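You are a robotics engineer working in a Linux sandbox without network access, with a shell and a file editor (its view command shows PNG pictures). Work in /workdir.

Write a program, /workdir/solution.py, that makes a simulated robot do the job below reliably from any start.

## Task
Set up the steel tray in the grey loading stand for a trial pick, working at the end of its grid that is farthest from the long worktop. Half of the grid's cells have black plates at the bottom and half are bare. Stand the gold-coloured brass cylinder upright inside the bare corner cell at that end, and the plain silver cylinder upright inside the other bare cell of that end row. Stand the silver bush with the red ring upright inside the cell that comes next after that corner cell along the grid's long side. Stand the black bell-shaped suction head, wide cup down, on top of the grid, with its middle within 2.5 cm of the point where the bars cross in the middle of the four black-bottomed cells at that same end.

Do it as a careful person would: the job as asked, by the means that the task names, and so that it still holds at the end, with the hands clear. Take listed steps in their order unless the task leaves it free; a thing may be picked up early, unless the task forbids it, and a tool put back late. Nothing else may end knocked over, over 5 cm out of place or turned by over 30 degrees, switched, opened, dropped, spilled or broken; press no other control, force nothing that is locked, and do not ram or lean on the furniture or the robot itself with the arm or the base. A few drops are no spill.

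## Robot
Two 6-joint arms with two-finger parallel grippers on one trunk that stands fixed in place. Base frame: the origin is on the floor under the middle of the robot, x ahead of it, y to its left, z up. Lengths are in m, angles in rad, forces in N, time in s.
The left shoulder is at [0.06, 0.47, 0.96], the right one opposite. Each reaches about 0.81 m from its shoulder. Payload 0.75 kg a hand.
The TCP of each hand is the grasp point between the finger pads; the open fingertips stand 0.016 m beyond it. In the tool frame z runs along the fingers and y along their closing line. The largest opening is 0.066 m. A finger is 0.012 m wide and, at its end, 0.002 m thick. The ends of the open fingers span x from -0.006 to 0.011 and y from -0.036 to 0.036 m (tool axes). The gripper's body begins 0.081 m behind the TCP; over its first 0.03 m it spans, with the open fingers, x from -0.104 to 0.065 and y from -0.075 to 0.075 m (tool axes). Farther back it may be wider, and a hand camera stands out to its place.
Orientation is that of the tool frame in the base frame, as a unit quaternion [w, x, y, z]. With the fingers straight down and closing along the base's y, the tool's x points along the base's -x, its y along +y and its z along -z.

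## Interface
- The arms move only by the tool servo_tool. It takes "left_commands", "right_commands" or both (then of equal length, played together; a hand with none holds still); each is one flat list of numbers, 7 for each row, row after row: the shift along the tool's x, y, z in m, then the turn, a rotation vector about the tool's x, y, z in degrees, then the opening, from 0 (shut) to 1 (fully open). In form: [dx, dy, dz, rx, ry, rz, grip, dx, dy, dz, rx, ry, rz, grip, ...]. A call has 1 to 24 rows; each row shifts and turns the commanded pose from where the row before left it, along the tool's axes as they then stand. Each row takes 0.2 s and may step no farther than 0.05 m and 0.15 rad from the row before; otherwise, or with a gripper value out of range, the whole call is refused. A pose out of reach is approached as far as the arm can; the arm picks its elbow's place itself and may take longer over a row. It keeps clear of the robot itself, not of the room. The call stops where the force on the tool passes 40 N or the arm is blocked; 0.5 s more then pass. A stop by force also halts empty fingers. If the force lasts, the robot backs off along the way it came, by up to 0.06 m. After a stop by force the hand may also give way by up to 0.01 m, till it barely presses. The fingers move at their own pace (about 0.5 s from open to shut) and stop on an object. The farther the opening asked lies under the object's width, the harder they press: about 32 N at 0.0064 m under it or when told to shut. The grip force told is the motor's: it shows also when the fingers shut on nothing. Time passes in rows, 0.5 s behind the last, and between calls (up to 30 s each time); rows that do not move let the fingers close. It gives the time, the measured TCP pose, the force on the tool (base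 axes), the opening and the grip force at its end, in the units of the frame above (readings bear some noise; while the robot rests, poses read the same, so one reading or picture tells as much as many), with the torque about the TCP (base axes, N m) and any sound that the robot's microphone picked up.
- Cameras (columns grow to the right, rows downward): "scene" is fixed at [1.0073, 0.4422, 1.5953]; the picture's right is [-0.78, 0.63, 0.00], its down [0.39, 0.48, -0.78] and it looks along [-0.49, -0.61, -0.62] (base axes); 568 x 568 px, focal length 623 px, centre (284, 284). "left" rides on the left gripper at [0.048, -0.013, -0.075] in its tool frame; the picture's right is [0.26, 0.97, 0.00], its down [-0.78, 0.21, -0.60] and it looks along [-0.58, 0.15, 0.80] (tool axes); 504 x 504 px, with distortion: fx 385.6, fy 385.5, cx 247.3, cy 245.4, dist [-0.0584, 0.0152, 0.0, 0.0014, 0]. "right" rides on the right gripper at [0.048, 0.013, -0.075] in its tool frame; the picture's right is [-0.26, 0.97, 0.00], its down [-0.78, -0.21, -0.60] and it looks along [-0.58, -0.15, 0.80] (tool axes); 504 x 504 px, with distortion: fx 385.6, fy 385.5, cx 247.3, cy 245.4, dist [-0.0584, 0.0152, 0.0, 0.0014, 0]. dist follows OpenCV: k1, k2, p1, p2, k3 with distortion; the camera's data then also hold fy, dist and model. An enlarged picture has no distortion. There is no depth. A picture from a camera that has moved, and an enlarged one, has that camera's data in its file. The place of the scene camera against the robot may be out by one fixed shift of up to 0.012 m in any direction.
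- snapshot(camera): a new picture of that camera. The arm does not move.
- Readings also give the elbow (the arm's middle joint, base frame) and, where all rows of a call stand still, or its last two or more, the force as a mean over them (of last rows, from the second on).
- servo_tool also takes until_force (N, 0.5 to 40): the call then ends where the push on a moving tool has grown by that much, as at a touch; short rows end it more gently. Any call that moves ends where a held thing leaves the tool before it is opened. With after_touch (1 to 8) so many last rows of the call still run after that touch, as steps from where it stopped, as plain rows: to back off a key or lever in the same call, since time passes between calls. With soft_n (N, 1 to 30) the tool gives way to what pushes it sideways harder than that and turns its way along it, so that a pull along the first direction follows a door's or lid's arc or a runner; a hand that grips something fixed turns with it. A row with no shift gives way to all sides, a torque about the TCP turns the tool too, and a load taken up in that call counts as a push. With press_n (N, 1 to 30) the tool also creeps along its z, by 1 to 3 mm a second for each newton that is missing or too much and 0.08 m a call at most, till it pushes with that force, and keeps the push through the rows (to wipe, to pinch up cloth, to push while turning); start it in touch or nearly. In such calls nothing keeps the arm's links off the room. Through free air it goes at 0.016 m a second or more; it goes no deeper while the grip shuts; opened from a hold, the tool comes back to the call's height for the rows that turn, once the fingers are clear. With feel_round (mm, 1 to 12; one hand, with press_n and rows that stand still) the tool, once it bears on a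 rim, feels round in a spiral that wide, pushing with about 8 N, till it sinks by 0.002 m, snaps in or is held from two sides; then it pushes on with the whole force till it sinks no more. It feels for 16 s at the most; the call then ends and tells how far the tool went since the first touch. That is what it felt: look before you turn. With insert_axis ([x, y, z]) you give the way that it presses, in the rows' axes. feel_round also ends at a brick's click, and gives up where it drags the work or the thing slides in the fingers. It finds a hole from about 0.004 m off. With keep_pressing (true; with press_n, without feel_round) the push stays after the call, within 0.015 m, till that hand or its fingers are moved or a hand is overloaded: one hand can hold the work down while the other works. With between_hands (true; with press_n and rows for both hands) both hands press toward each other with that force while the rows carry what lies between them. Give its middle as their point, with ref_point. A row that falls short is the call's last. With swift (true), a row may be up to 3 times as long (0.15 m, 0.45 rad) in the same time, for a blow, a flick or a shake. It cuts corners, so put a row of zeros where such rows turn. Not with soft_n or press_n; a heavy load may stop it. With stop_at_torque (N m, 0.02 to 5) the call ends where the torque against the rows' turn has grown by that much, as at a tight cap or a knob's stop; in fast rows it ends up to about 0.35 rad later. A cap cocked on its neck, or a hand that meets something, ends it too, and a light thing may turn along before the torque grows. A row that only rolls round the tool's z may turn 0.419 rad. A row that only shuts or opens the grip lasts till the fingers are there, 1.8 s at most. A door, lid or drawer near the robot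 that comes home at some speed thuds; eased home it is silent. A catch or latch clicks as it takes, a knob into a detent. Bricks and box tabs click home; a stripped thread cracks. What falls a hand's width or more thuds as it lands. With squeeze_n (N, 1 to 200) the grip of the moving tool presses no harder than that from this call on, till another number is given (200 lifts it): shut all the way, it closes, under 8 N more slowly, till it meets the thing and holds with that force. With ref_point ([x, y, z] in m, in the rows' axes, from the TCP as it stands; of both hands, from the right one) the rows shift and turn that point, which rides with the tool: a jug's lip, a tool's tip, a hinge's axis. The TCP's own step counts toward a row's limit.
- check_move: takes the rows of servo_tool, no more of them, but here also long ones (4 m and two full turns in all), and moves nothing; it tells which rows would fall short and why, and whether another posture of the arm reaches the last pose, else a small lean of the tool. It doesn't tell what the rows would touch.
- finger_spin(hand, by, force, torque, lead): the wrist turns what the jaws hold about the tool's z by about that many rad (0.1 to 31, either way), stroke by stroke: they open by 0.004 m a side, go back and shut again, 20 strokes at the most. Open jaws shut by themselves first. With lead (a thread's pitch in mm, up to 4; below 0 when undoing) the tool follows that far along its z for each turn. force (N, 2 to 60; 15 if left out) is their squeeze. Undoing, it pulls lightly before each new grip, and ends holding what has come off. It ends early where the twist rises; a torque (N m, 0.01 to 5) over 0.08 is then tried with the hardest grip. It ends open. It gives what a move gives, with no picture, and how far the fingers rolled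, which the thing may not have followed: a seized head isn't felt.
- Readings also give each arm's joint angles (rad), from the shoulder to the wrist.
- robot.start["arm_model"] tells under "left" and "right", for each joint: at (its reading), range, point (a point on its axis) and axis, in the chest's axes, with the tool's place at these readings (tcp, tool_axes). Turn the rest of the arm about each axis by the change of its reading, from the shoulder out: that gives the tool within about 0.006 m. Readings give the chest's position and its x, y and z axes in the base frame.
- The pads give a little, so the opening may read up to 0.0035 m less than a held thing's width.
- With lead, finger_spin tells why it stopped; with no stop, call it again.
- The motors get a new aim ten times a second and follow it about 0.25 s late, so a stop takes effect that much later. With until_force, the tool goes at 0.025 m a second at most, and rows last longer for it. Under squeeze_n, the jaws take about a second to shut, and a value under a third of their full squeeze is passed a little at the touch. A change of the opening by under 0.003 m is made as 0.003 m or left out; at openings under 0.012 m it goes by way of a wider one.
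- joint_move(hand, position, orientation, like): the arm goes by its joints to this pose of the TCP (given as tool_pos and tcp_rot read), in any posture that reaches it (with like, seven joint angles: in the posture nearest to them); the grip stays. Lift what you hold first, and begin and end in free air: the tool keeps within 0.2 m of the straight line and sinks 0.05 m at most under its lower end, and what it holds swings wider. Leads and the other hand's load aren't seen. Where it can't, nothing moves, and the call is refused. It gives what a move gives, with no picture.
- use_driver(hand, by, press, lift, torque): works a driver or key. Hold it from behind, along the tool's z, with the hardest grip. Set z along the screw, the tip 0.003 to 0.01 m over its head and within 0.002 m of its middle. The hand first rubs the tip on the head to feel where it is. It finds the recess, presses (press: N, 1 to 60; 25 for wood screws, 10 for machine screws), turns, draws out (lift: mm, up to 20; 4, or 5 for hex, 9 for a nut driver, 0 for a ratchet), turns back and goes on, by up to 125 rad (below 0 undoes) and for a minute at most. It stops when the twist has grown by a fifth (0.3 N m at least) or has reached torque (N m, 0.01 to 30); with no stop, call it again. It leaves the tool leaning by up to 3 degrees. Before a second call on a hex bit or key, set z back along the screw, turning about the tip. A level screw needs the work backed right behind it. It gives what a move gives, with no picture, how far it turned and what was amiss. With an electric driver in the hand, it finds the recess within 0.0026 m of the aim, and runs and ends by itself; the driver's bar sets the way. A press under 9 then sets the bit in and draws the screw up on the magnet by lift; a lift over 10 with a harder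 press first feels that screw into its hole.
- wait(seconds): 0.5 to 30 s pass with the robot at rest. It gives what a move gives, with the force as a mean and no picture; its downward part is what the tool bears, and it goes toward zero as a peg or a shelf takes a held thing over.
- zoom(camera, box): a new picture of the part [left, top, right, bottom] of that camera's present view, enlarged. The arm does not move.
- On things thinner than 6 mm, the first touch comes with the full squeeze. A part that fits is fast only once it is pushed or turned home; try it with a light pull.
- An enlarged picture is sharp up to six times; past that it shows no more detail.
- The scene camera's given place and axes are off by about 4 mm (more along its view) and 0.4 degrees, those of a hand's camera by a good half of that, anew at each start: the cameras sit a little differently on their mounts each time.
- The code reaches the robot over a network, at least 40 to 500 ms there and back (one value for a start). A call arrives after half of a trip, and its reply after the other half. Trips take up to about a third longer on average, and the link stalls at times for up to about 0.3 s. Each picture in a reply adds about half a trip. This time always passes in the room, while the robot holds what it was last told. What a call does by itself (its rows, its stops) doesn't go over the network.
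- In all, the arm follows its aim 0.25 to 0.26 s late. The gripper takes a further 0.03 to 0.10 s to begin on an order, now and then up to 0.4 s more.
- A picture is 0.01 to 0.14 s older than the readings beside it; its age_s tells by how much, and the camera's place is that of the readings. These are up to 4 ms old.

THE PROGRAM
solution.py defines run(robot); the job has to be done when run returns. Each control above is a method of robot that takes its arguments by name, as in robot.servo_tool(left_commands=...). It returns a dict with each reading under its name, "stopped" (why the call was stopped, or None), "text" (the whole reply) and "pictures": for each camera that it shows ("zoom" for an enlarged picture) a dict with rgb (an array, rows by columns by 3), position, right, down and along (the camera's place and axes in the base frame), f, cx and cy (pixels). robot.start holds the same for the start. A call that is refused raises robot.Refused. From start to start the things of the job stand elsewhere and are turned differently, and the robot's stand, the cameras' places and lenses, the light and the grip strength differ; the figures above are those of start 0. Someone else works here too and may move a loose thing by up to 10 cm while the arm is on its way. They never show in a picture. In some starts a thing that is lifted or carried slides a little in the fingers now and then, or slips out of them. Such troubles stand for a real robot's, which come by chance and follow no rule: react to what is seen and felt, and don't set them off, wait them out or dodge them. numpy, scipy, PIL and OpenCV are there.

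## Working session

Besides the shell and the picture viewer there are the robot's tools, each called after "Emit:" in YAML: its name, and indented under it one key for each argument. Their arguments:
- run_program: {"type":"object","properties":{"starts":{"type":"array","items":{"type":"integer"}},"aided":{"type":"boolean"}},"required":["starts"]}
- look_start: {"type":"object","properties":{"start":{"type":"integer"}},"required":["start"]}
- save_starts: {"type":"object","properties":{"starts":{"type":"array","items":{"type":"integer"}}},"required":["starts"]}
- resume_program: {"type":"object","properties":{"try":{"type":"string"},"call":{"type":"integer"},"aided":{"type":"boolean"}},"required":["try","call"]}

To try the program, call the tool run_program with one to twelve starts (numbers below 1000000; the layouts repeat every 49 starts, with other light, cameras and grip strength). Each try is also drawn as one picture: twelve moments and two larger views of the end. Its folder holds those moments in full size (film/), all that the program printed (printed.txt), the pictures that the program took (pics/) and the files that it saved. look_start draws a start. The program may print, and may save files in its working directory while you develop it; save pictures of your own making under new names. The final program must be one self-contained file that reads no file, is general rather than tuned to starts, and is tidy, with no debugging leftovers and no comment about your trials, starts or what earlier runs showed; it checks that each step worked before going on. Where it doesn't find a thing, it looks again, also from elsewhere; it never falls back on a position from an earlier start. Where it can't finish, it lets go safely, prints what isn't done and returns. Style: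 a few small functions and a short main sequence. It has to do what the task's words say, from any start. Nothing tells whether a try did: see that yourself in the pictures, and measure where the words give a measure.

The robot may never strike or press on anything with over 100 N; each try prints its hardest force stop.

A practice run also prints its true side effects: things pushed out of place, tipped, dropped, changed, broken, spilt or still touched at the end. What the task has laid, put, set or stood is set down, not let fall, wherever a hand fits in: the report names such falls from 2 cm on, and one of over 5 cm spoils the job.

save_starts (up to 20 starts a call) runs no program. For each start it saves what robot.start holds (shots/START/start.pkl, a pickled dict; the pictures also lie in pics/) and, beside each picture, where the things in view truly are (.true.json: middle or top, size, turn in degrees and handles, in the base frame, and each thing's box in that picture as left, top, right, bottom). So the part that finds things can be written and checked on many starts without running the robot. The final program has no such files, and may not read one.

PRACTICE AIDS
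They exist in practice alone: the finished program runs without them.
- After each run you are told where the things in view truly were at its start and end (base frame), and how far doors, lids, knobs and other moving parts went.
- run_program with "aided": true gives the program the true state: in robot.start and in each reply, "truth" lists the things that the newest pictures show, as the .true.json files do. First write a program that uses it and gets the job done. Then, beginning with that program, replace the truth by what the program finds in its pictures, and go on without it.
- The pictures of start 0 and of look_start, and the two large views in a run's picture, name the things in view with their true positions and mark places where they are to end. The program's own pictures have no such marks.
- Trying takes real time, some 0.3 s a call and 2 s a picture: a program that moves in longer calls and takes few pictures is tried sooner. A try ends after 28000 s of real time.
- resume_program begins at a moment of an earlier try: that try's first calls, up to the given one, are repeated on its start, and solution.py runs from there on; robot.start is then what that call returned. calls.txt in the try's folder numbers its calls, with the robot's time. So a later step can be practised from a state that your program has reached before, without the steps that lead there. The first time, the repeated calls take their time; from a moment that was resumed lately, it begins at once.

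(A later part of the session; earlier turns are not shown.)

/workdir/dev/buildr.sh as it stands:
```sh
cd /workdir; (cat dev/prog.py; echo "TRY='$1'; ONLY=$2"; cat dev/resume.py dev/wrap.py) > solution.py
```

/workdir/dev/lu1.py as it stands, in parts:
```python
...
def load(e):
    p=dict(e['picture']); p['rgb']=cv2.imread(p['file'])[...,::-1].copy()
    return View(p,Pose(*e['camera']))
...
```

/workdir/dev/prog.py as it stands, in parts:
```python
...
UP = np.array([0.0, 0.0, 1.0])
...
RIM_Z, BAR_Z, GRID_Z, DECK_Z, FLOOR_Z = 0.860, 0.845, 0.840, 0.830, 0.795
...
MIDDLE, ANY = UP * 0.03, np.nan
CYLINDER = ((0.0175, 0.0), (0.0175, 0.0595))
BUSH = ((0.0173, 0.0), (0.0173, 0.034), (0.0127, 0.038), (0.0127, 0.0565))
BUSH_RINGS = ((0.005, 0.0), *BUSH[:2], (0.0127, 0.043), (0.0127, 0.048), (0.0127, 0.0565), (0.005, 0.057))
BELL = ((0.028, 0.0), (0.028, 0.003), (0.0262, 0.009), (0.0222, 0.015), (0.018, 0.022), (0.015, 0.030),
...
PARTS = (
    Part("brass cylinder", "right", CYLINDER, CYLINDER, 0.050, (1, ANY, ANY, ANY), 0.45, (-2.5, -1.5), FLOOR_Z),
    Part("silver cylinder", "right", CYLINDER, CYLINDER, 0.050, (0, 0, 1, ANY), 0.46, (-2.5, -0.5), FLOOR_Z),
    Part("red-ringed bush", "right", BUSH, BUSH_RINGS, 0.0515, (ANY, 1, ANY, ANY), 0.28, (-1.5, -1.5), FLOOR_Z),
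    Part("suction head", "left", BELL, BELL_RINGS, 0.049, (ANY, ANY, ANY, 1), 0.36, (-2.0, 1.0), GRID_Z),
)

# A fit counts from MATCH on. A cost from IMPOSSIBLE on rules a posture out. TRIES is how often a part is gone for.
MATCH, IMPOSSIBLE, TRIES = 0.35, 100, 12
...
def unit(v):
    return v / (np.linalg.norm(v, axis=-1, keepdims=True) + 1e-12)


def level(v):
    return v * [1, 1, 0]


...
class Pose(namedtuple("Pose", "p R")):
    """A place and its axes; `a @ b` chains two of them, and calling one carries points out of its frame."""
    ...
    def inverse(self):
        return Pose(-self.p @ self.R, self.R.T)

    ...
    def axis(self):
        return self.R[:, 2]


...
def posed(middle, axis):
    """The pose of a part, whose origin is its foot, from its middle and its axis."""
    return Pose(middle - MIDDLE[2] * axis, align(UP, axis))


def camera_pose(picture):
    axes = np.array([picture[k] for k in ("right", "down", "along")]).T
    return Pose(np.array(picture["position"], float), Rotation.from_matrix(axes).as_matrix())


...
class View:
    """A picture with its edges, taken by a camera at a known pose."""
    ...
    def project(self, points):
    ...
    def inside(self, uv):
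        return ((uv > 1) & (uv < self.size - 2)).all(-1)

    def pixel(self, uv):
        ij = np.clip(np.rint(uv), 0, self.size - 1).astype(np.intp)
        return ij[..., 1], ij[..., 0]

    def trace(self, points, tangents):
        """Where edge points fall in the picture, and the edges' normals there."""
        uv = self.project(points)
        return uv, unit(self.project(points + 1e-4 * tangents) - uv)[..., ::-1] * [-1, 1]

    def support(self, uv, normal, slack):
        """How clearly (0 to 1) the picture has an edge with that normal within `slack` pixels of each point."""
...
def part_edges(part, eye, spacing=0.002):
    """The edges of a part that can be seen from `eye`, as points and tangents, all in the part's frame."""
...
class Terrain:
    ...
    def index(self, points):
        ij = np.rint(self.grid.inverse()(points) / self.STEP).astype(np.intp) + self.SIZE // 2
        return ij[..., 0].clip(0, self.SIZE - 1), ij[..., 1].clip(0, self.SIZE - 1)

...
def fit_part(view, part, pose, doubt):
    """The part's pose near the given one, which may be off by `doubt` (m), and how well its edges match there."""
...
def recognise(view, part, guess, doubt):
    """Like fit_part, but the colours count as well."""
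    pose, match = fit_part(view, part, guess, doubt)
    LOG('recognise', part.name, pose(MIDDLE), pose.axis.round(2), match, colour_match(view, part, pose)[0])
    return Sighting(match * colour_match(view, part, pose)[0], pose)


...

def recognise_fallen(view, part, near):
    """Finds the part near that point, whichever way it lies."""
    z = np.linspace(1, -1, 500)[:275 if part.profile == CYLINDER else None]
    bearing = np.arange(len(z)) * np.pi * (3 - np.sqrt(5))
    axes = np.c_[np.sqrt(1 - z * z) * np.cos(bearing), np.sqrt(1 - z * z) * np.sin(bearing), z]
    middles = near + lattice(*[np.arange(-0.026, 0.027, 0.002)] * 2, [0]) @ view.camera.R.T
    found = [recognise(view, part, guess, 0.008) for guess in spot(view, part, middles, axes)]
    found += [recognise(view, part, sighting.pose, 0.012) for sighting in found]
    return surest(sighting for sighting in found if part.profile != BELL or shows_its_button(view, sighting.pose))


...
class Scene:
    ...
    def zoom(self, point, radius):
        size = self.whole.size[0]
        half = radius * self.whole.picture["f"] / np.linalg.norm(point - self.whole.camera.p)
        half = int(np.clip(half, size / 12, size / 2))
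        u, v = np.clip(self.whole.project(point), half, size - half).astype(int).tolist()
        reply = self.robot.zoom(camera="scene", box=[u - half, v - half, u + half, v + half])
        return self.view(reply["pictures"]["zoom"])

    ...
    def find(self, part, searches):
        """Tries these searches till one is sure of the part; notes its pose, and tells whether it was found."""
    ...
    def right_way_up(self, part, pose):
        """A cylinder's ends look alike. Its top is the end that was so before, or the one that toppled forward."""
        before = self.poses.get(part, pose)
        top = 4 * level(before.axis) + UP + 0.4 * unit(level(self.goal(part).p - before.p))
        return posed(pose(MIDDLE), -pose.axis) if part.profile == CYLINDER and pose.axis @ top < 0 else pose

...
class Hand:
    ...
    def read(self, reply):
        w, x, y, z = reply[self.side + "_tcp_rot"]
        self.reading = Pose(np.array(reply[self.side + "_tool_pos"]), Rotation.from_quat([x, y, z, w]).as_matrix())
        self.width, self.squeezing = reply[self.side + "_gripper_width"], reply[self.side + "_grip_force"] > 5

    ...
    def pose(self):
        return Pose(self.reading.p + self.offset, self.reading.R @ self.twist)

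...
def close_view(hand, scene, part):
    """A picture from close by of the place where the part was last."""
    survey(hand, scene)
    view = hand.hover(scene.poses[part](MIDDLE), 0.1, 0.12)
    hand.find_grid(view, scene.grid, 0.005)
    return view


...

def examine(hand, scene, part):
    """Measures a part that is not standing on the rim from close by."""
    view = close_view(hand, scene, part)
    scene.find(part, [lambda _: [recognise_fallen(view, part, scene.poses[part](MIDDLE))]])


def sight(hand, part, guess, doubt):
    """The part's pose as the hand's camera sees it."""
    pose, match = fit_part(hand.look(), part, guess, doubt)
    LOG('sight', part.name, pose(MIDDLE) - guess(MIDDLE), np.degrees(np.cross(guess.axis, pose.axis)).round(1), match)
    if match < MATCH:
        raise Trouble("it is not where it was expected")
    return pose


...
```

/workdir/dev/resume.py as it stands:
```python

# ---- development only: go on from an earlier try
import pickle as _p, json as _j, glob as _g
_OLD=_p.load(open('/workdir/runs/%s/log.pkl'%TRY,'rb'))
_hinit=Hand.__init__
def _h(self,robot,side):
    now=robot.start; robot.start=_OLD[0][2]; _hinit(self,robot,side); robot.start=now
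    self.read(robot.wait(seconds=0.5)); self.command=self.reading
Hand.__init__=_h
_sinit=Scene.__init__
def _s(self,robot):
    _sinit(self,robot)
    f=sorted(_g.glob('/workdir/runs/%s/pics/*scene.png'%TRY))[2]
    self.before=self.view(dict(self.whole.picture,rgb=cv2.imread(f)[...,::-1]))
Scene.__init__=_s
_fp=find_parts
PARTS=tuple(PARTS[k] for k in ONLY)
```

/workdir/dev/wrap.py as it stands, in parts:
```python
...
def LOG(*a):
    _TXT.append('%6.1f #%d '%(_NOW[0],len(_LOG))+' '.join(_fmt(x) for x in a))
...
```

View /workdir/view/a.png

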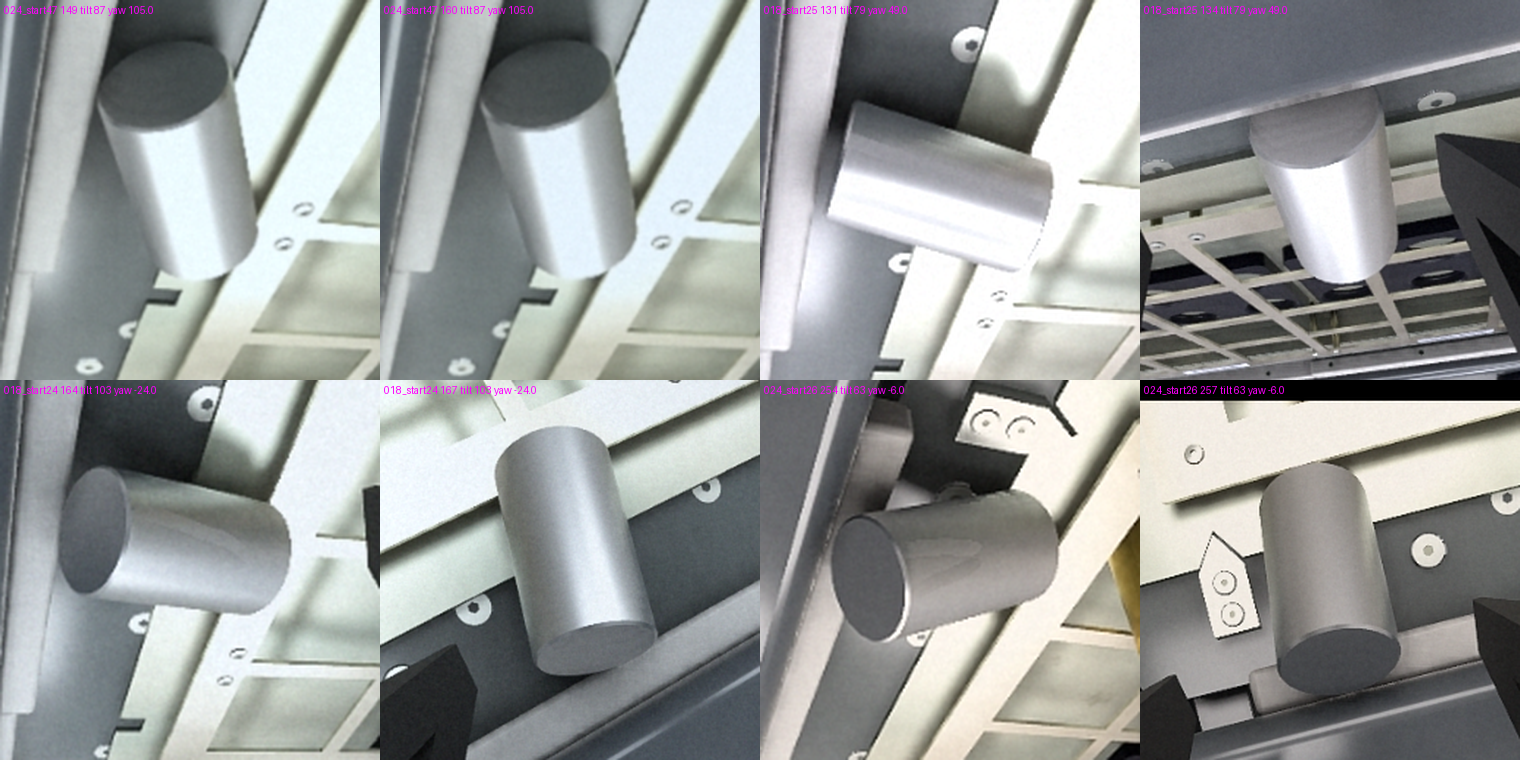

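```bash
cd /workdir/dev; cat > lip0.py <<'E'
# collects brass pictures with a fitted pose whose axis points to the true top
import glob,pickle,numpy as np,cv2,prog,json
from prog import *
from multiprocessing import Pool
prog.LOG=lambda *a:None
B=PARTS[0]
def view_of(f,c):
    p=dict(c); p['rgb']=cv2.imread(f)[...,::-1].copy(); return View(p,camera_pose(p))
def lying(o):
    run,i,cam,f,t,c=o; v=view_of(f,c)
    if not v.inside(v.project(np.array(t['centre']))): return
    if cam=='right' and np.linalg.norm(v.camera.p-t['centre'])<0.135: return
    s=recognise_fallen(v,B,np.array(t['centre']))
    if s.sure<0.5: return
    return (run,i,cam,f,c,tuple(s.pose),t,s.sure)
def standing(run):
    L=pickle.load(open('/workdir/runs/%s/log.pkl'%run,'rb')); files=sorted(glob.glob('/workdir/runs/%s/pics/*.png'%run)); out=[]; seen=set()
    for i,(n,k,r,T) in enumerate(L[:24]):
        for c in sorted(r.get('pictures',{})):
            f=files.pop(0); t=[t for t in r.get('truth',[]) or [] if t['name']=='brass blank']
            if i and t and c in('zoom','right') and c not in seen:
                v=view_of(f,r['pictures'][c]); p=np.array(t[0]['centre'])
                if np.abs(v.project(p)-v.size/2).max()>150 or (c=='zoom' and v.picture['f']<2500): continue
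                s=recognise(v,B,posed(p,UP),0.012)
                if s.sure>0.5: out.append((run,i,c,f,r['pictures'][c],tuple(s.pose),t[0],s.sure)); seen.add(c)
    return out
if __name__=='__main__':
    O=[o for o in pickle.load(open('/tmp/lying.pkl','rb')) if o[4]['name'][0]=='b' and o[2] in('right','zoom')]
    O=[o for o in O if o[2]=='right' or (o[5]['f']>2500 and np.abs((np.array(o[4]['centre'])-o[5]['position'])@np.array([o[5]['right'],o[5]['down']]).T*o[5]['f']/((np.array(o[4]['centre'])-o[5]['position'])@o[5]['along'])+[o[5]['cx']-284,o[5]['cy']-284]).max()<130)]
    print(len(O))
    for run,names,centre in (('041_start174',['085_right','089_right','081_zoom','080_zoom','078_zoom','076_zoom','074_zoom'],None),('039_start162',['071_right','075_right','062_zoom','064_zoom','060_zoom','058_zoom','057_zoom'],None)): pass
    with Pool(2) as p:
        A=[x for x in p.map(lying,O[:90]) if x]
        S=sum(p.map(standing,[l.strip() for l in open('/tmp/list.txt')]),[])
    pickle.dump((A,S),open('/tmp/lip.pkl','wb')); print(len(A),len(S))
    for a in A: print(a[0],a[1],a[2],a[6]['tilt'],a[6]['foot_top_z'],Pose(*a[5]).axis.round(2),round(float(a[7]),2))
E
OMP_NUM_THREADS=1 OPENBLAS_NUM_THREADS=1 python lip0.py 2>&1 | cut -c1-100 | head -50
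```

```text
60
44 73
024_start26 45 zoom 85 [0.826, 0.871] [-1.   -0.01 -0.08] 0.8
024_start26 47 zoom 85 [0.826, 0.871] [1.   0.01 0.08] 0.81
024_start26 56 right 85 [0.826, 0.871] [0.99 0.09 0.06] 0.72
024_start26 59 right 85 [0.826, 0.871] [0.99 0.08 0.07] 0.8
024_start26 78 zoom 77 [0.82, 0.881] [0.97 0.12 0.21] 0.83
024_start26 83 zoom 77 [0.82, 0.881] [0.97 0.11 0.22] 0.8
024_start26 84 zoom 77 [0.82, 0.881] [0.97 0.12 0.22] 0.84
024_start26 95 right 77 [0.82, 0.881] [0.96 0.2  0.21] 0.76
024_start26 98 right 77 [0.82, 0.881] [0.96 0.18 0.22] 0.8
024_start26 123 zoom 87 [0.823, 0.873] [-0.99 -0.09 -0.05] 0.77
024_start26 128 zoom 87 [0.823, 0.873] [0.99 0.09 0.05] 0.8
024_start26 129 zoom 87 [0.823, 0.873] [-0.99 -0.09 -0.05] 0.8
024_start26 130 zoom 87 [0.823, 0.873] [-0.99 -0.09 -0.05] 0.81
024_start26 136 right 87 [0.823, 0.873] [-0.99 -0.16 -0.06] 0.75
024_start26 139 right 87 [0.823, 0.873] [-0.99 -0.15 -0.05] 0.78
024_start26 141 right 87 [0.823, 0.873] [0.99 0.14 0.07] 0.7
024_start26 171 zoom 90 [0.855, 0.9] [-0.85  0.53  0.01] 0.73
024_start26 177 right 90 [0.855, 0.9] [ 0.89 -0.45  0.03] 0.77
024_start26 180 right 90 [0.855, 0.9] [ 0.89 -0.46 -0.03] 0.76
024_start3 47 zoom 90 [0.825, 0.874] [ 1.   -0.   -0.01] 0.72
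024_start3 49 zoom 90 [0.825, 0.874] [ 1.   -0.01 -0.01] 0.7
024_start3 50 zoom 90 [0.825, 0.874] [ 1.   -0.   -0.01] 0.69
024_start3 57 right 90 [0.825, 0.874] [-1.   -0.05 -0.01] 0.73
024_start3 60 right 90 [0.825, 0.874] [-1.   -0.05 -0.02] 0.75
024_start3 62 right 90 [0.825, 0.874] [-1.   -0.04 -0.02] 0.73
024_start3 94 zoom 90 [0.853, 0.902] [ 0.74 -0.67 -0.03] 0.73
024_start3 100 right 90 [0.853, 0.902] [ 0.8  -0.59 -0.02] 0.76
024_start3 103 right 90 [0.853, 0.902] [ 0.76 -0.66 -0.01] 0.64
025_start3 45 zoom 90 [0.858, 0.898] [ 0.39 -0.92  0.  ] 0.6
025_start3 46 zoom 90 [0.858, 0.898] [ 0.43 -0.9   0.05] 0.54
025_start3 47 zoom 90 [0.858, 0.898] [ 0.4  -0.92  0.01] 0.56
025_start3 48 zoom 90 [0.858, 0.898] [ 0.39 -0.92  0.  ] 0.56
025_start3 49 zoom 90 [0.858, 0.898] [ 0.39 -0.92  0.01] 0.57
025_start3 57 right 90 [0.858, 0.898] [-0.39  0.92 -0.03] 0.74
025_start3 60 right 90 [0.858, 0.898] [-0.43  0.9   0.01] 0.72
025_start3 62 right 90 [0.858, 0.898] [-0.43  0.9   0.03] 0.7
025_start3 83 zoom 90 [0.857, 0.897] [ 0.39 -0.92 -0.  ] 0.55
025_start3 84 zoom 90 [0.857, 0.897] [ 0.38 -0.93 -0.02] 0.56
025_start3 85 zoom 90 [0.857, 0.897] [ 0.4  -0.92  0.  ] 0.56
025_start3 86 zoom 90 [0.857, 0.897] [ 0.39 -0.92 -0.01] 0.54
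025_start3 87 zoom 90 [0.857, 0.897] [-0.38  0.92  0.01] 0.56
025_start3 93 right 90 [0.857, 0.897] [-0.4   0.92 -0.03] 0.77
025_start3 96 right 90 [0.857, 0.897] [-0.43  0.9  -0.04] 0.57
025_start3 98 right 90 [0.857, 0.897] [ 0.44 -0.9  -0.03] 0.62
```

```bash
cd /workdir/dev; cat > lip1.py <<'E'
from lip0 import *
import sys
A,S=pickle.load(open('/tmp/lip.pkl','rb'))
def flip(p): return posed(p(MIDDLE),-p.axis)
def by_fit(v,pose,rl,rt):
    L=B._replace(rings=((rl,0.0004),(rt,0.0595)))
    return fit_part(v,L,pose,0.001)[1]-fit_part(v,L,flip(pose),0.001)[1]
def ring_merit(v,pose,r):
    """best support of a ring of that radius about the foot, over small shifts along the axis"""
    ring=B._replace(rings=((r,0.0004),))
    pts,tan=part_edges(ring,pose.inverse()(v.camera.p),0.0007)
    k=np.abs(tan[:,2])<1e-9; pts,tan=pts[k],tan[k]
    uv,n=v.trace(pose(pts),tan@pose.R.T)
    w=np.abs((unit(v.project(pose(pts+0.001*unit(level(pts))))-uv)*n).sum(1)*np.linalg.norm(v.project(pose(pts+0.001*unit(level(pts))))-uv,axis=1))**2
    best=0
    for dz in np.arange(-0.0015,0.0016,0.00025):
        uv=v.project(pose(pts+UP*dz)).astype(np.float32)
        s=cv2.remap(v.strength,uv[None,:,0],uv[None,:,1],cv2.INTER_LINEAR)[0]
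        al=np.cos(v.angle[v.pixel(uv)]-np.arctan2(n[:,1],n[:,0]))**8
        best=max(best,(w*al*s/(s+4)).sum()/w.sum())
    return best
def by_ring(v,pose,rl,rt):
    f=flip(pose); return ring_merit(v,pose,rl)-ring_merit(v,pose,rt)-ring_merit(v,f,rl)+ring_merit(v,f,rt)
V=[('fit',0.0183,0.017),('fit',0.0185,0.0173),('ring',0.0183,0.017),('ring',0.0186,0.0173)]
def one(a):
    v=view_of(a[3],a[4]); pose=Pose(*a[5])
    return [float((by_fit if m=='fit' else by_ring)(v,pose,rl,rt)) for m,rl,rt in V]
if __name__=='__main__':
    with Pool(2) as p: RS=np.array(p.map(one,S)); RA=np.array(p.map(one,A))
    for cam in('zoom','right'):
        k=np.array([s[2]==cam for s in S]); print(cam,k.sum(),'right:',(RS[k]>0).sum(0),'median',np.median(RS[k],0).round(3),'min',RS[k].min(0).round(3))
    for a,r in zip(A,RA):
        sg=np.sign(Pose(*a[5]).axis[0]); print(a[0][:3]+a[0][9:],a[1],a[2][0],(100*r*sg).round().astype(int),end=' | ')
E
OMP_NUM_THREADS=1 OPENBLAS_NUM_THREADS=1 python lip1.py
```

```text
zoom 37 right: [37 37 37 37] median [0.115 0.198 0.199 0.393] min [0.01  0.102 0.003 0.154]
right 36 right: [36 36 36 36] median [0.124 0.168 0.166 0.212] min [0.054 0.102 0.03  0.117]
02426 45 z [22 25 38 46] | 02426 47 z [23 25 42 50] | 02426 56 r [0 4 2 4] | 02426 59 r [14 11 60 38] | 02426 78 z [23 24 26 37] | 02426 83 z [20 22 23 38] | 02426 84 z [22 23 25 41] | 02426 95 r [ 8  9 19 23] | 02426 98 r [-2 -5  5 11] | 02426 123 z [21 22 27 35] | 02426 128 z [20 25 29 37] | 02426 129 z [19 24 29 36] | 02426 130 z [22 23 31 42] | 02426 136 r [ 2  0 17 15] | 02426 139 r [-3  1 15 17] | 02426 141 r [ 3  7 18  6] | 02426 171 z [11  8 37 22] | 02426 177 r [ 3  4 26  4] | 02426 180 r [15 15 28 27] | 0243 47 z [19 24 25 34] | 0243 49 z [19 19 29 33] | 0243 50 z [15 23 25 30] | 0243 57 r [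 2  0 10  2] | 0243 60 r [ 1  5 11  9] | 0243 62 r [-5  8 14 14] | 0243 94 z [15 20 34 33] | 0243 100 r [ 4  4 40  6] | 0243 103 r [3 4 0 4] | 0253 45 z [ -2   0 -13 -20] | 0253 46 z [  2   6 -36 -16] | 0253 47 z [ -4   3 -19 -10] | 0253 48 z [-1  3 -4  1] | 0253 49 z [  0   2 -21 -17] | 0253 57 r [ -4  -3 -30 -23] | 0253 60 r [-10 -13 -43 -47] | 0253 62 r [ -3  -7 -24 -30] | 0253 83 z [ -1   1 -12  -8] | 0253 84 z [ 3  3 17 -2] | 0253 85 z [  2   4 -21  -8] | 0253 86 z [ -1   2  27 -12] | 0253 87 z [ 1  3  2 -6] | 0253 93 r [ -5  -4 -20 -16] | 0253 96 r [  2  -1 -15 -35] | 0253 98 r [ -6  -9 -36 -58] | 
```

```bash
cd /workdir/dev; cat > lip2.py <<'E'
from lip1 import *
def m_sup(v,pose,r):
    pts,tan=part_edges(B._replace(rings=((r,0.0004),)),pose.inverse()(v.camera.p),0.0007)
    return max(v.support(*v.trace(pose(pts+UP*z),tan@pose.R.T),0).mean() for z in np.arange(-0.0015,0.0016,0.00025))
def m_w(v,pose,r):
    eye=pose.inverse()(v.camera.p)
    pts,tan=part_edges(B._replace(rings=((r,0.0004),)),eye,0.0005)
    k=np.abs(tan@unit(level(eye)))>0.6
    return max(v.support(*v.trace(pose(pts[k]+UP*z),tan[k]@pose.R.T),0).mean() for z in np.arange(-0.0015,0.0016,0.00025))
def m_s(v,pose,r):
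    eye=pose.inverse()(v.camera.p)
    pts,tan=part_edges(B._replace(rings=((r,0.0004),)),eye,0.0005)
    k=tan[:,2]==0; pts,tan=pts[k],tan[k]
    n=v.trace(pose(pts),tan@pose.R.T)[1]
    w=((v.project(pose(pts*[1.05,1.05,1]))-v.project(pose(pts)))*n).sum(1)**2
    return max(v.support(v.project(pose(pts+UP*z)),n,0)@w/w.sum() for z in np.arange(-0.0015,0.0016,0.00025))
M=[m_sup,m_w,m_s,ring_merit]
def one(a):
    v=view_of(a[3],a[4]); pose=Pose(*a[5]); f=flip(pose)
    return [float(m(v,pose,.0186)-m(v,pose,.0173)-m(v,f,.0186)+m(v,f,.0173)) for m in M]
def extra(x):
    run,n,p=x; f='/workdir/runs/%s/pics/%s.png'%(run,n); c=json.load(open(f[:-3]+'json')); v=view_of(f,c)
    gold=(v.rgb[...,0]-v.rgb[...,2]>70); ys,xs=np.nonzero(gold)
    if len(xs)<800: return
    d=v.camera.R@[(np.median(xs)-c['cx'])/c['f'],(np.median(ys)-c['cy'])/c['f'],1]; near=v.camera.p+d*(0.878-v.camera.p[2])/d[2]
    s=recognise_fallen(v,B,near)
    if s.sure>0.5: return (run,int(n[:3]),n[4:],f,c,tuple(s.pose),None,s.sure)
if __name__=='__main__':
    X=[('041_start174',n,0) for n in ('085_right','089_right','081_zoom','080_zoom','078_zoom','076_zoom','074_zoom','072_zoom')]+[('039_start162',n,0) for n in ('071_right','075_right','062_zoom','064_zoom','060_zoom','058_zoom','057_zoom')]
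    import os; X=[x for x in X if os.path.exists('/workdir/runs/%s/pics/%s.png'%x[:2])]
    with Pool(2) as p:
        A=A+[a for a in p.map(extra,X) if a]; RS=np.array(p.map(one,S)); RA=np.array(p.map(one,A))
    pickle.dump(A,open('/tmp/lipA.pkl','wb'))
    for cam in('zoom','right'):
        k=np.array([s[2]==cam for s in S]); print(cam,k.sum(),'right:',(RS[k]>0).sum(0),'median',np.median(RS[k],0).round(3),'min',RS[k].min(0).round(3))
    sg=np.array([np.sign(Pose(*a[5]).axis[0]) if a[0][:3]=='024' else np.sign(Pose(*a[5]).axis[1])*(-1 if a[0][:3]=='041' else 1) for a in A])
    R=RA*sg[:,None]
    for run in sorted({a[0] for a in A}):
        for cam in('zoom','right'):
            k=np.array([a[0]==run and a[2]==cam for a in A])
            if k.any(): print(run,cam,k.sum(),(R[k]>0).sum(0),'min',(100*R[k].min(0)).round(),'med',(100*np.median(R[k],0)).round())
E
OMP_NUM_THREADS=1 OPENBLAS_NUM_THREADS=1 python lip2.py
```

```text
zoom 37 right: [37 37 37 37] median [0.16  0.351 0.376 0.393] min [0.042 0.059 0.083 0.154]
right 36 right: [35 36 36 36] median [0.136 0.394 0.374 0.212] min [-0.006  0.018  0.078  0.117]
024_start26 zoom 10 [10 10 10 10] min [ 2.  7.  5. 22.] med [ 7. 23. 20. 38.]
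024_start26 right 9 [7 9 8 9] min [-6.  2. -3.  4.] med [ 2. 21. 19. 15.]
024_start3 zoom 4 [3 3 3 4] min [-7. -2. -9. 30.] med [10.  4. 12. 33.]
024_start3 right 5 [5 5 4 5] min [ 1. 11. -3.  2.] med [ 6. 22. 27.  6.]
025_start3 zoom 10 [3 7 1 9] min [ -7. -24. -46.  -1.] med [-2.  2. -7.  9.]
025_start3 right 6 [6 6 6 6] min [ 3. 17.  7. 16.] med [ 5. 27. 33. 32.]
039_start162 zoom 2 [0 2 2 2] min [-2. 18. 19. 35.] med [-1. 21. 22. 36.]
039_start162 right 2 [1 1 1 2] min [-5. -8. -0. 19.] med [ 2. 19. 25. 24.]
041_start174 zoom 2 [2 2 2 2] min [13. 41. 43. 29.] med [14. 44. 45. 34.]
041_start174 right 2 [2 2 2 2] min [ 2. 17. 19. 21.] med [ 2. 27. 24. 22.]
```

```bash
cd /workdir; python - <<'E'
s=open('dev/prog.py').read()
s=s.replace('''def camera_pose(picture):''','''def flipped(pose):
    return posed(pose(MIDDLE), -pose.axis)


def camera_pose(picture):''')
s=s.replace('''        """A cylinder's ends look alike. Its top is the end that was so before, or the one that toppled forward."""''',
'''        """A cylinder's outline has like ends. Its top is the end that was so before, or the one that fell forward."""''')
s=s.replace("return posed(pose(MIDDLE), -pose.axis) if part.profile == CYLINDER and pose.axis @ top < 0 else pose","return flipped(pose) if part.profile == CYLINDER and pose.axis @ top < 0 else pose")
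s=s.replace('''def recognise_fallen(view, part, near):''','''def foot_ring(view, pose, radius):
    """How clearly (0 to 1) a cylinder's foot ends in an edge of that radius."""
    points, tangents = part_edges(BRASS._replace(rings=((radius, 0.0004),)), pose.inverse()(view.camera.p), 0.0007)
    points, tangents = points[tangents[:, 2] == 0], tangents[tangents[:, 2] == 0]
    if not len(points):
        return 0.0
    uv, normal = view.trace(pose(points), tangents @ pose.R.T)
    weight = ((view.project(pose(points * [1.05, 1.05, 1])) - uv) * normal).sum(1) ** 2
    probe = view.project(pose(points + UP * np.linspace(-0.0015, 0.0015, 13)[:, None, None])).astype(np.float32)
    power = cv2.remap(view.strength, probe[..., 0], probe[..., 1], cv2.INTER_LINEAR)
    aligned = np.cos(view.angle[view.pixel(probe)] - np.arctan2(normal[:, 1], normal[:, 0])) ** 8
    return np.average(aligned * power / (power + 4), 1, weight + 1e-9).max()


def lip_at_foot(view, pose):
    """The brass cylinder has a thin lip round its foot. Above 0 if it shows there rather than at this pose's top."""
    pose, match = fit_part(view, BRASS, pose, 0.005)
    foot, top = (foot_ring(view, p, LIP_RADIUS) - foot_ring(view, p, END_RADIUS) for p in (pose, flipped(pose)))
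    LOG('lip', foot, top, match, pose.axis.round(2))
    return (foot - top) * (match > BRASS.match)


def recognise_fallen(view, part, near):''')
s=s.replace('''CYLINDER = ((0.0175, 0.0), (0.0175, 0.0595))
''','''CYLINDER = ((0.0175, 0.0), (0.0175, 0.0595))
LIP_RADIUS, END_RADIUS = 0.0186, 0.0173
''')
s=s.replace('''(-2.0, 1.0), GRID_Z),
)
''','''(-2.0, 1.0), GRID_Z),
)
BRASS = PARTS[0]
''')
old=s[s.index('def examine(hand, scene, part):'):s.index('def sight(')]
new='''def examine(hand, scene, part):
    """Measures a part that is not standing on the rim from close by, and which way round the brass cylinder lies."""
    middle = scene.poses[part](MIDDLE)
    from_afar, view = scene.zoom(middle, 0.07), close_view(hand, scene, part)
    scene.find(part, [lambda _: [recognise_fallen(view, part, middle)]])
    pose = scene.poses[part]
    if part is BRASS and abs(pose.axis[2]) < 0.8 and lip_at_foot(from_afar, pose) + lip_at_foot(view, pose) < 0:
        scene.poses[part] = flipped(pose)


'''
s=s.replace(old,new)
open('dev/prog.py','w').write(s)
E
cat dev/inject.py | head -30; grep -n -E "^(5[0-9]|6[0-2]) " runs/041_start174/calls.txt | cut -d: -f2 | tr '\n' ';'; sed -i "s/^_OLD=.*/_OLD=_p.load(open('\/workdir\/runs\/%s\/log.pkl'%TRY,'rb')) if _g.glob('\/workdir\/runs\/%s\/log.pkl'%TRY) else [(0,0,_p.load(open('\/workdir\/shots\/%s\/start.pkl'%TRY.split('start')[1],'rb')))]/" dev/resume.py; sh dev/buildr.sh 041_start174 "[0]"
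```

```text
# ---- development only: drop each part once on its way
_DROPPED=set(); _ARM={}; _RNG=[]
_carry=carry
def carry(hand, scene, part, held, plan):
    if not _RNG: _RNG.append(np.random.default_rng(int(abs(hand.robot.start['left_tool_pos'][0])*1e5)+SEED))
    if part.name not in _DROPPED and part.name[1] in WHICH:
        _DROPPED.add(part.name); _ARM.update(n=int(_RNG[0].choice(LEGS)),t=Terrain(scene.grid,{}))
    try: _carry(hand, scene, part, held, plan)
    finally: _ARM.clear()
_servo=Hand.servo
def servo(self, rows, **how):
    if _ARM and _ARM['t'].height(self.aim[None])[0]<RIM_Z-0.005:
        _ARM['n']-=1
        if _ARM['n']<0:
            k=int(_RNG[0].integers(0,len(rows)))
            rows=[r[:6]+[min(1,(self.width+0.004)/0.066) if i>=k else 0] for i,r in enumerate(rows)]
            _ARM.clear(); _servo(self,rows); self.opening=FULL_OPENING
            raise Trouble('injected drop')
    return _servo(self,rows,**how)
Hand.servo=servo
50 90.0 s servo_tool;51 91.4 s servo_tool;52 92.8 s servo_tool;53 95.0 s servo_tool;54 95.3 s snapshot;55 96.0 s zoom;56 98.8 s zoom;57 100.6 s zoom;58 102.0 s zoom;59 103.4 s zoom;60 110.5 s zoom;61 118.8 s zoom;62 126.5 s zoom;
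```

Emit:
save_starts:
  starts: [174]

```text
shots/174: start.pkl, pics/000_scene.true.json, pics/000_right.true.json, pics/000_left.true.json
```

Emit:
resume_program:
  try: "041_start174"
  call: 53
  aided: true

```text
start 174: the program ran to its end; ended at 218 s after 64 calls; force stops 0; side effects: bush tipped; picture: runs/043_start174/film.png
truly, at the start (base frame, m): red-ringed short bush middle [0.479, -0.251, 0.889], turned -160.0 degrees; second outer open grid cell top [0.599, -0.098, 0.795], turned 90.0 degrees; aluminium blank middle [0.539, -0.265, 0.89], turned 158.0 degrees; brass blank middle [0.378, -0.251, 0.89], turned 99.0 degrees; suction head middle [0.47, 0.288, 0.89], turned -179.0 degrees; steel cell grid middle [0.698, -0.002, 0.817], turned 90.0 degrees; vent button middle [0.47, 0.288, 0.922], slid to -0.0 (shut 0.0, open 0.003); black nest plate middle [0.599, 0.063, 0.8], turned 90.0 degrees
truly, at the end (base frame, m): red-ringed short bush middle [0.529, -0.179, 0.847], turned 180.0 degrees; second outer open grid cell top [0.599, -0.098, 0.795], turned 90.0 degrees; aluminium blank middle [0.601, -0.264, 0.89], turned 125.0 degrees; brass blank middle [0.533, -0.097, 0.825], turned -152.0 degrees; suction head middle [0.47, 0.288, 0.89], turned -179.0 degrees; steel cell grid middle [0.698, -0.001, 0.817], turned 90.0 degrees; vent button middle [0.47, 0.288, 0.922], slid to -0.0 (shut 0.0, open 0.003)
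truly, parts that move: vent button slides from 0 (shut) to 3 (open) mm: -0 at the start, -0 to -0 on the way, -0 at the end; sliding carrier plate slides from 0 (shut) to 240 (open) mm: 0 at the start, 0 to 0 on the way, 0 at the end
```

```bash
cd /workdir; grep -E " lip | plan |TROUBLE|truth red|STOP" runs/043_start174/log.txt | cut -c1-170 | head; sh dev/buildr.sh 041_start174 "[0,1,2,3]"
```

```text
 146.7 #25 lip 0.08199 -0.2379 0.8034 [ 0.02 -1.    0.01]
 146.7 #25 lip 0.02467 -0.203 0.741 [ 0.05 -1.   -0.03]
 146.7 #25 plan 5.611 0.05 48 pick [ 0.09  0.7  -0.71] [-0.14  0.72  0.68] to [ 0.524 -0.11   0.795] [ 0. -0.  1.] [ 0.7   0.25 -0.67]
 187.2 #42    truth red-ringe [0.504, -0.245, 0.889] 0
 188.8 #43    truth red-ringe [0.524, -0.166, 0.851] 81
 190.2 #44    truth red-ringe [0.525, -0.168, 0.85] 82
 205.0 #54    truth red-ringe [0.526, -0.17, 0.85] 82
 208.0 #57    truth red-ringe [0.529, -0.179, 0.847] 90
```

Emit:
resume_program:
  try: "041_start174"
  call: 53
  aided: true

```text
start 174: the program ran to its end; ended at 602 s after 293 calls; force stops 0; side effects: none; picture: runs/044_start174/film.png
truly, at the start (base frame, m): red-ringed short bush middle [0.479, -0.251, 0.889], turned -160.0 degrees; second outer open grid cell top [0.599, -0.098, 0.795], turned 90.0 degrees; aluminium blank middle [0.539, -0.265, 0.89], turned 158.0 degrees; brass blank middle [0.378, -0.251, 0.89], turned 99.0 degrees; suction head middle [0.47, 0.288, 0.89], turned -179.0 degrees; steel cell grid middle [0.698, -0.002, 0.817], turned 90.0 degrees; vent button middle [0.47, 0.288, 0.922], slid to -0.0 (shut 0.0, open 0.003); black nest plate middle [0.599, 0.063, 0.8], turned 90.0 degrees
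truly, at the end (base frame, m): red-ringed short bush middle [0.6, -0.097, 0.824], turned -158.0 degrees; second outer open grid cell top [0.599, -0.098, 0.795], turned 90.0 degrees; aluminium blank middle [0.534, -0.033, 0.825], turned 177.0 degrees; brass blank middle [0.532, -0.096, 0.825], turned -151.0 degrees; suction head middle [0.569, 0.059, 0.87], turned 162.0 degrees; steel cell grid middle [0.697, -0.002, 0.817], turned 90.0 degrees
truly, parts that move: vent button slides from 0 (shut) to 3 (open) mm: -0 at the start, -0 to -0 on the way, -0 at the end; sliding carrier plate slides from 0 (shut) to 240 (open) mm: 0 at the start, 0 to 0 on the way, 0 at the end
```

```bash
cd /workdir && ls runs | tail -20 && cat runs/044_start174/log.txt | tail -60; wc -l dev/prog.py; cat dev/final.py
```

```text
039_start165
039_start166
039_start167
039_start168
040_start143
040_start164
041_start169
041_start170
041_start171
041_start172
041_start173
041_start174
041_start175
041_start176
041_start177
041_start178
041_start179
041_start180
043_start174
044_start174
 499.9 #225 grid [ -7.1 -18.5  -4.3] [-2.9 -1.7  6.4] 0.5836 671
 499.9 #225 plan 0.9752 0.049 34 pick [ 0.49 -0.29 -0.82] [-0.71  0.41 -0.57] to [0.558 0.053 0.84 ] [ 0. -0.  1.] [ 0.43 -0.36 -0.83]
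 509.1 #228 sight suction head [ 2.1 -5.6 -3. ] [ 0.5 -0.5  0. ] 0.6312
 511.9 #230 sight suction head [-1.6  1.2  0.2] [ 0.   0.2 -0. ] 0.5938
 515.8 #232 miss [ 0.   0.1 -0.3]
 517.6 #232    truth suction h [0.47, 0.286, 0.89] 0
 517.6 #234 sight suction head [-0.3 -1.5  0.5] [-0.2 -0.2 -0. ] 0.5161
 517.6 #234 held [ 1.3  0.1 -0.1] 0.0555
 523.0 #236    truth suction h [0.471, 0.288, 0.894] 2
 523.0 #238 sight suction head [ -1.2   1.6 -12.5] [ 2.7 -1.8 -0. ] 0.5865
 523.0 #238 TROUBLE it slides in the fingers
 526.9 #239    truth suction h [0.476, 0.285, 0.896] 3
 527.9 #240    truth suction h [0.475, 0.285, 0.893] 3
 527.9 #241 touch [0.471 0.27  0.929] 0.002
 528.9 #241    truth suction h [0.476, 0.285, 0.891] 3
 528.9 #242 touch [0.473 0.27  0.928] 0.0043
 529.9 #243 touch [0.474 0.27  0.928] 0.0081
 538.4 #251 recognise brass cylinder [ 0.523 -0.111  0.825] [0.01 0.03 1.  ] 0.802 1
 538.4 #252 recognise silver cylinder [ 0.525 -0.047  0.825] [0.01 0.03 1.  ] 0.8152 1
 538.4 #253 recognise red-ringed bush [ 0.591 -0.113  0.825] [-0.    0.01  1.  ] 0.4601 1
 538.4 #254 recognise suction head [0.472 0.277 0.89 ] [-0.01  0.01  1.  ] 0.5922 1
 538.4 #254 plan 0.9613 0.049 34 pick [ 0.53 -0.2  -0.82] [-0.78  0.28 -0.57] to [0.558 0.053 0.84 ] [ 0. -0.  1.] [ 0.43 -0.36 -0.83]
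 549.7 #257 sight suction head [ 0.5 -2.3 -5. ] [1.2 0.2 0. ] 0.6726
 552.5 #259 sight suction head [-0.7  0.2  0.3] [-0.1 -0.2 -0. ] 0.6188
 555.7 #260 miss [ 0.9 -0.4  0.9]
 557.4 #262 sight suction head [ 0.1 -0.2  0.9] [0.3 0.2 0. ] 0.5035
 557.4 #262 held [-1.1  0.1 -1.3] 0.0555
 561.0 #263    truth suction h [0.48, 0.285, 0.902] 3
 562.0 #264    truth suction h [0.48, 0.285, 0.908] 3
 562.0 #266 sight suction head [ 1.3 -0.1 -0.4] [-1.  -3.5 -0. ] 0.5117
 564.5 #266    truth suction h [0.482, 0.284, 0.912] 3
 565.5 #267    truth suction h [0.483, 0.284, 0.915] 3
 567.0 #268    truth suction h [0.525, 0.273, 0.922] 4
 567.0 #269 carry [-1.4 -0.7  6.2] [0.52  0.262 0.936] -0.003753
 568.6 #269    truth suction h [0.572, 0.261, 0.915] 4
 568.6 #270 carry [-0.7 -1.  -0.3] [0.566 0.25  0.936] -0.004006
 570.0 #270    truth suction h [0.572, 0.217, 0.915] 4
 570.0 #271 carry [ 3.2  4.  -0.1] [0.563 0.201 0.936] -0.004059
 571.6 #271    truth suction h [0.565, 0.164, 0.914] 4
 571.6 #272 carry [ 0.5  0.4 -0.9] [0.559 0.152 0.936] -0.004913
 573.2 #272    truth suction h [0.564, 0.114, 0.897] 4
 573.2 #273 carry [ 1.3 -0.2 -1.2] [0.558 0.103 0.92 ] -0.006137
 574.8 #273    truth suction h [0.563, 0.065, 0.893] 1
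 574.8 #274 carry [ 0.3 -0.6  0. ] [0.559 0.052 0.916] -0.00609
 574.8 #275 inhand [ 0.9  0.2 -0.4] [0.3 0.7 0. ] 0.5327
 574.8 #275 first 0.5562 381
 574.8 #275 grid [-3.4  1.4  3.4] [0.4 0.1 0.4] 0.5527 381
 574.8 #275 lean [-0.4 -0.2  0. ]
 578.5 #275    truth suction h [0.564, 0.063, 0.884] 1
 578.5 #276 down [-2.5  0.3 15.9] 0.017 -0.006907
 579.8 #276    truth suction h [0.567, 0.061, 0.875] 1
 579.8 #277 down [-0.3 -1.8  6.8] 0.005 -0.005087
 580.8 #278 touch [0.561 0.049 0.9  ] -0.002187
 581.8 #278    truth suction h [0.569, 0.059, 0.871] 0
 581.8 #279 touch [0.562 0.048 0.898] -0.0006872
 582.8 #280 touch [0.563 0.047 0.896] 0.002013
 595.6 #291 recognise brass cylinder [ 0.523 -0.111  0.825] [0.01 0.03 1.  ] 0.8035 1
 595.6 #292 recognise silver cylinder [ 0.525 -0.047  0.825] [0.01 0.03 1.  ] 0.6501 1
 595.6 #293 recognise red-ringed bush [ 0.591 -0.113  0.825] [-0.    0.01  1.  ] 0.4579 1
 595.6 #294 recognise suction head [0.561 0.046 0.87 ] [0.   0.01 1.  ] 0.6378 1
1141 dev/prog.py
import re
lines=[l for l in open('/workdir/dev/prog.py') if not l.lstrip().startswith('LOG(')]
out=[]
for i,l in enumerate(lines):
    if l.rstrip().endswith(' as trouble:') and not any('trouble' in m for m in lines[i+1:i+3]): l=l.replace(' as trouble:',':')
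    out.append(l)
s=''.join(out); assert 'LOG' not in s
compile(s,'solution.py','exec')
open('/workdir/solution.py','w').write(s)
for i,l in enumerate(out,1):
    if len(l.rstrip('\n'))>120: print(i,len(l),l)
print(len(out),'lines')
```

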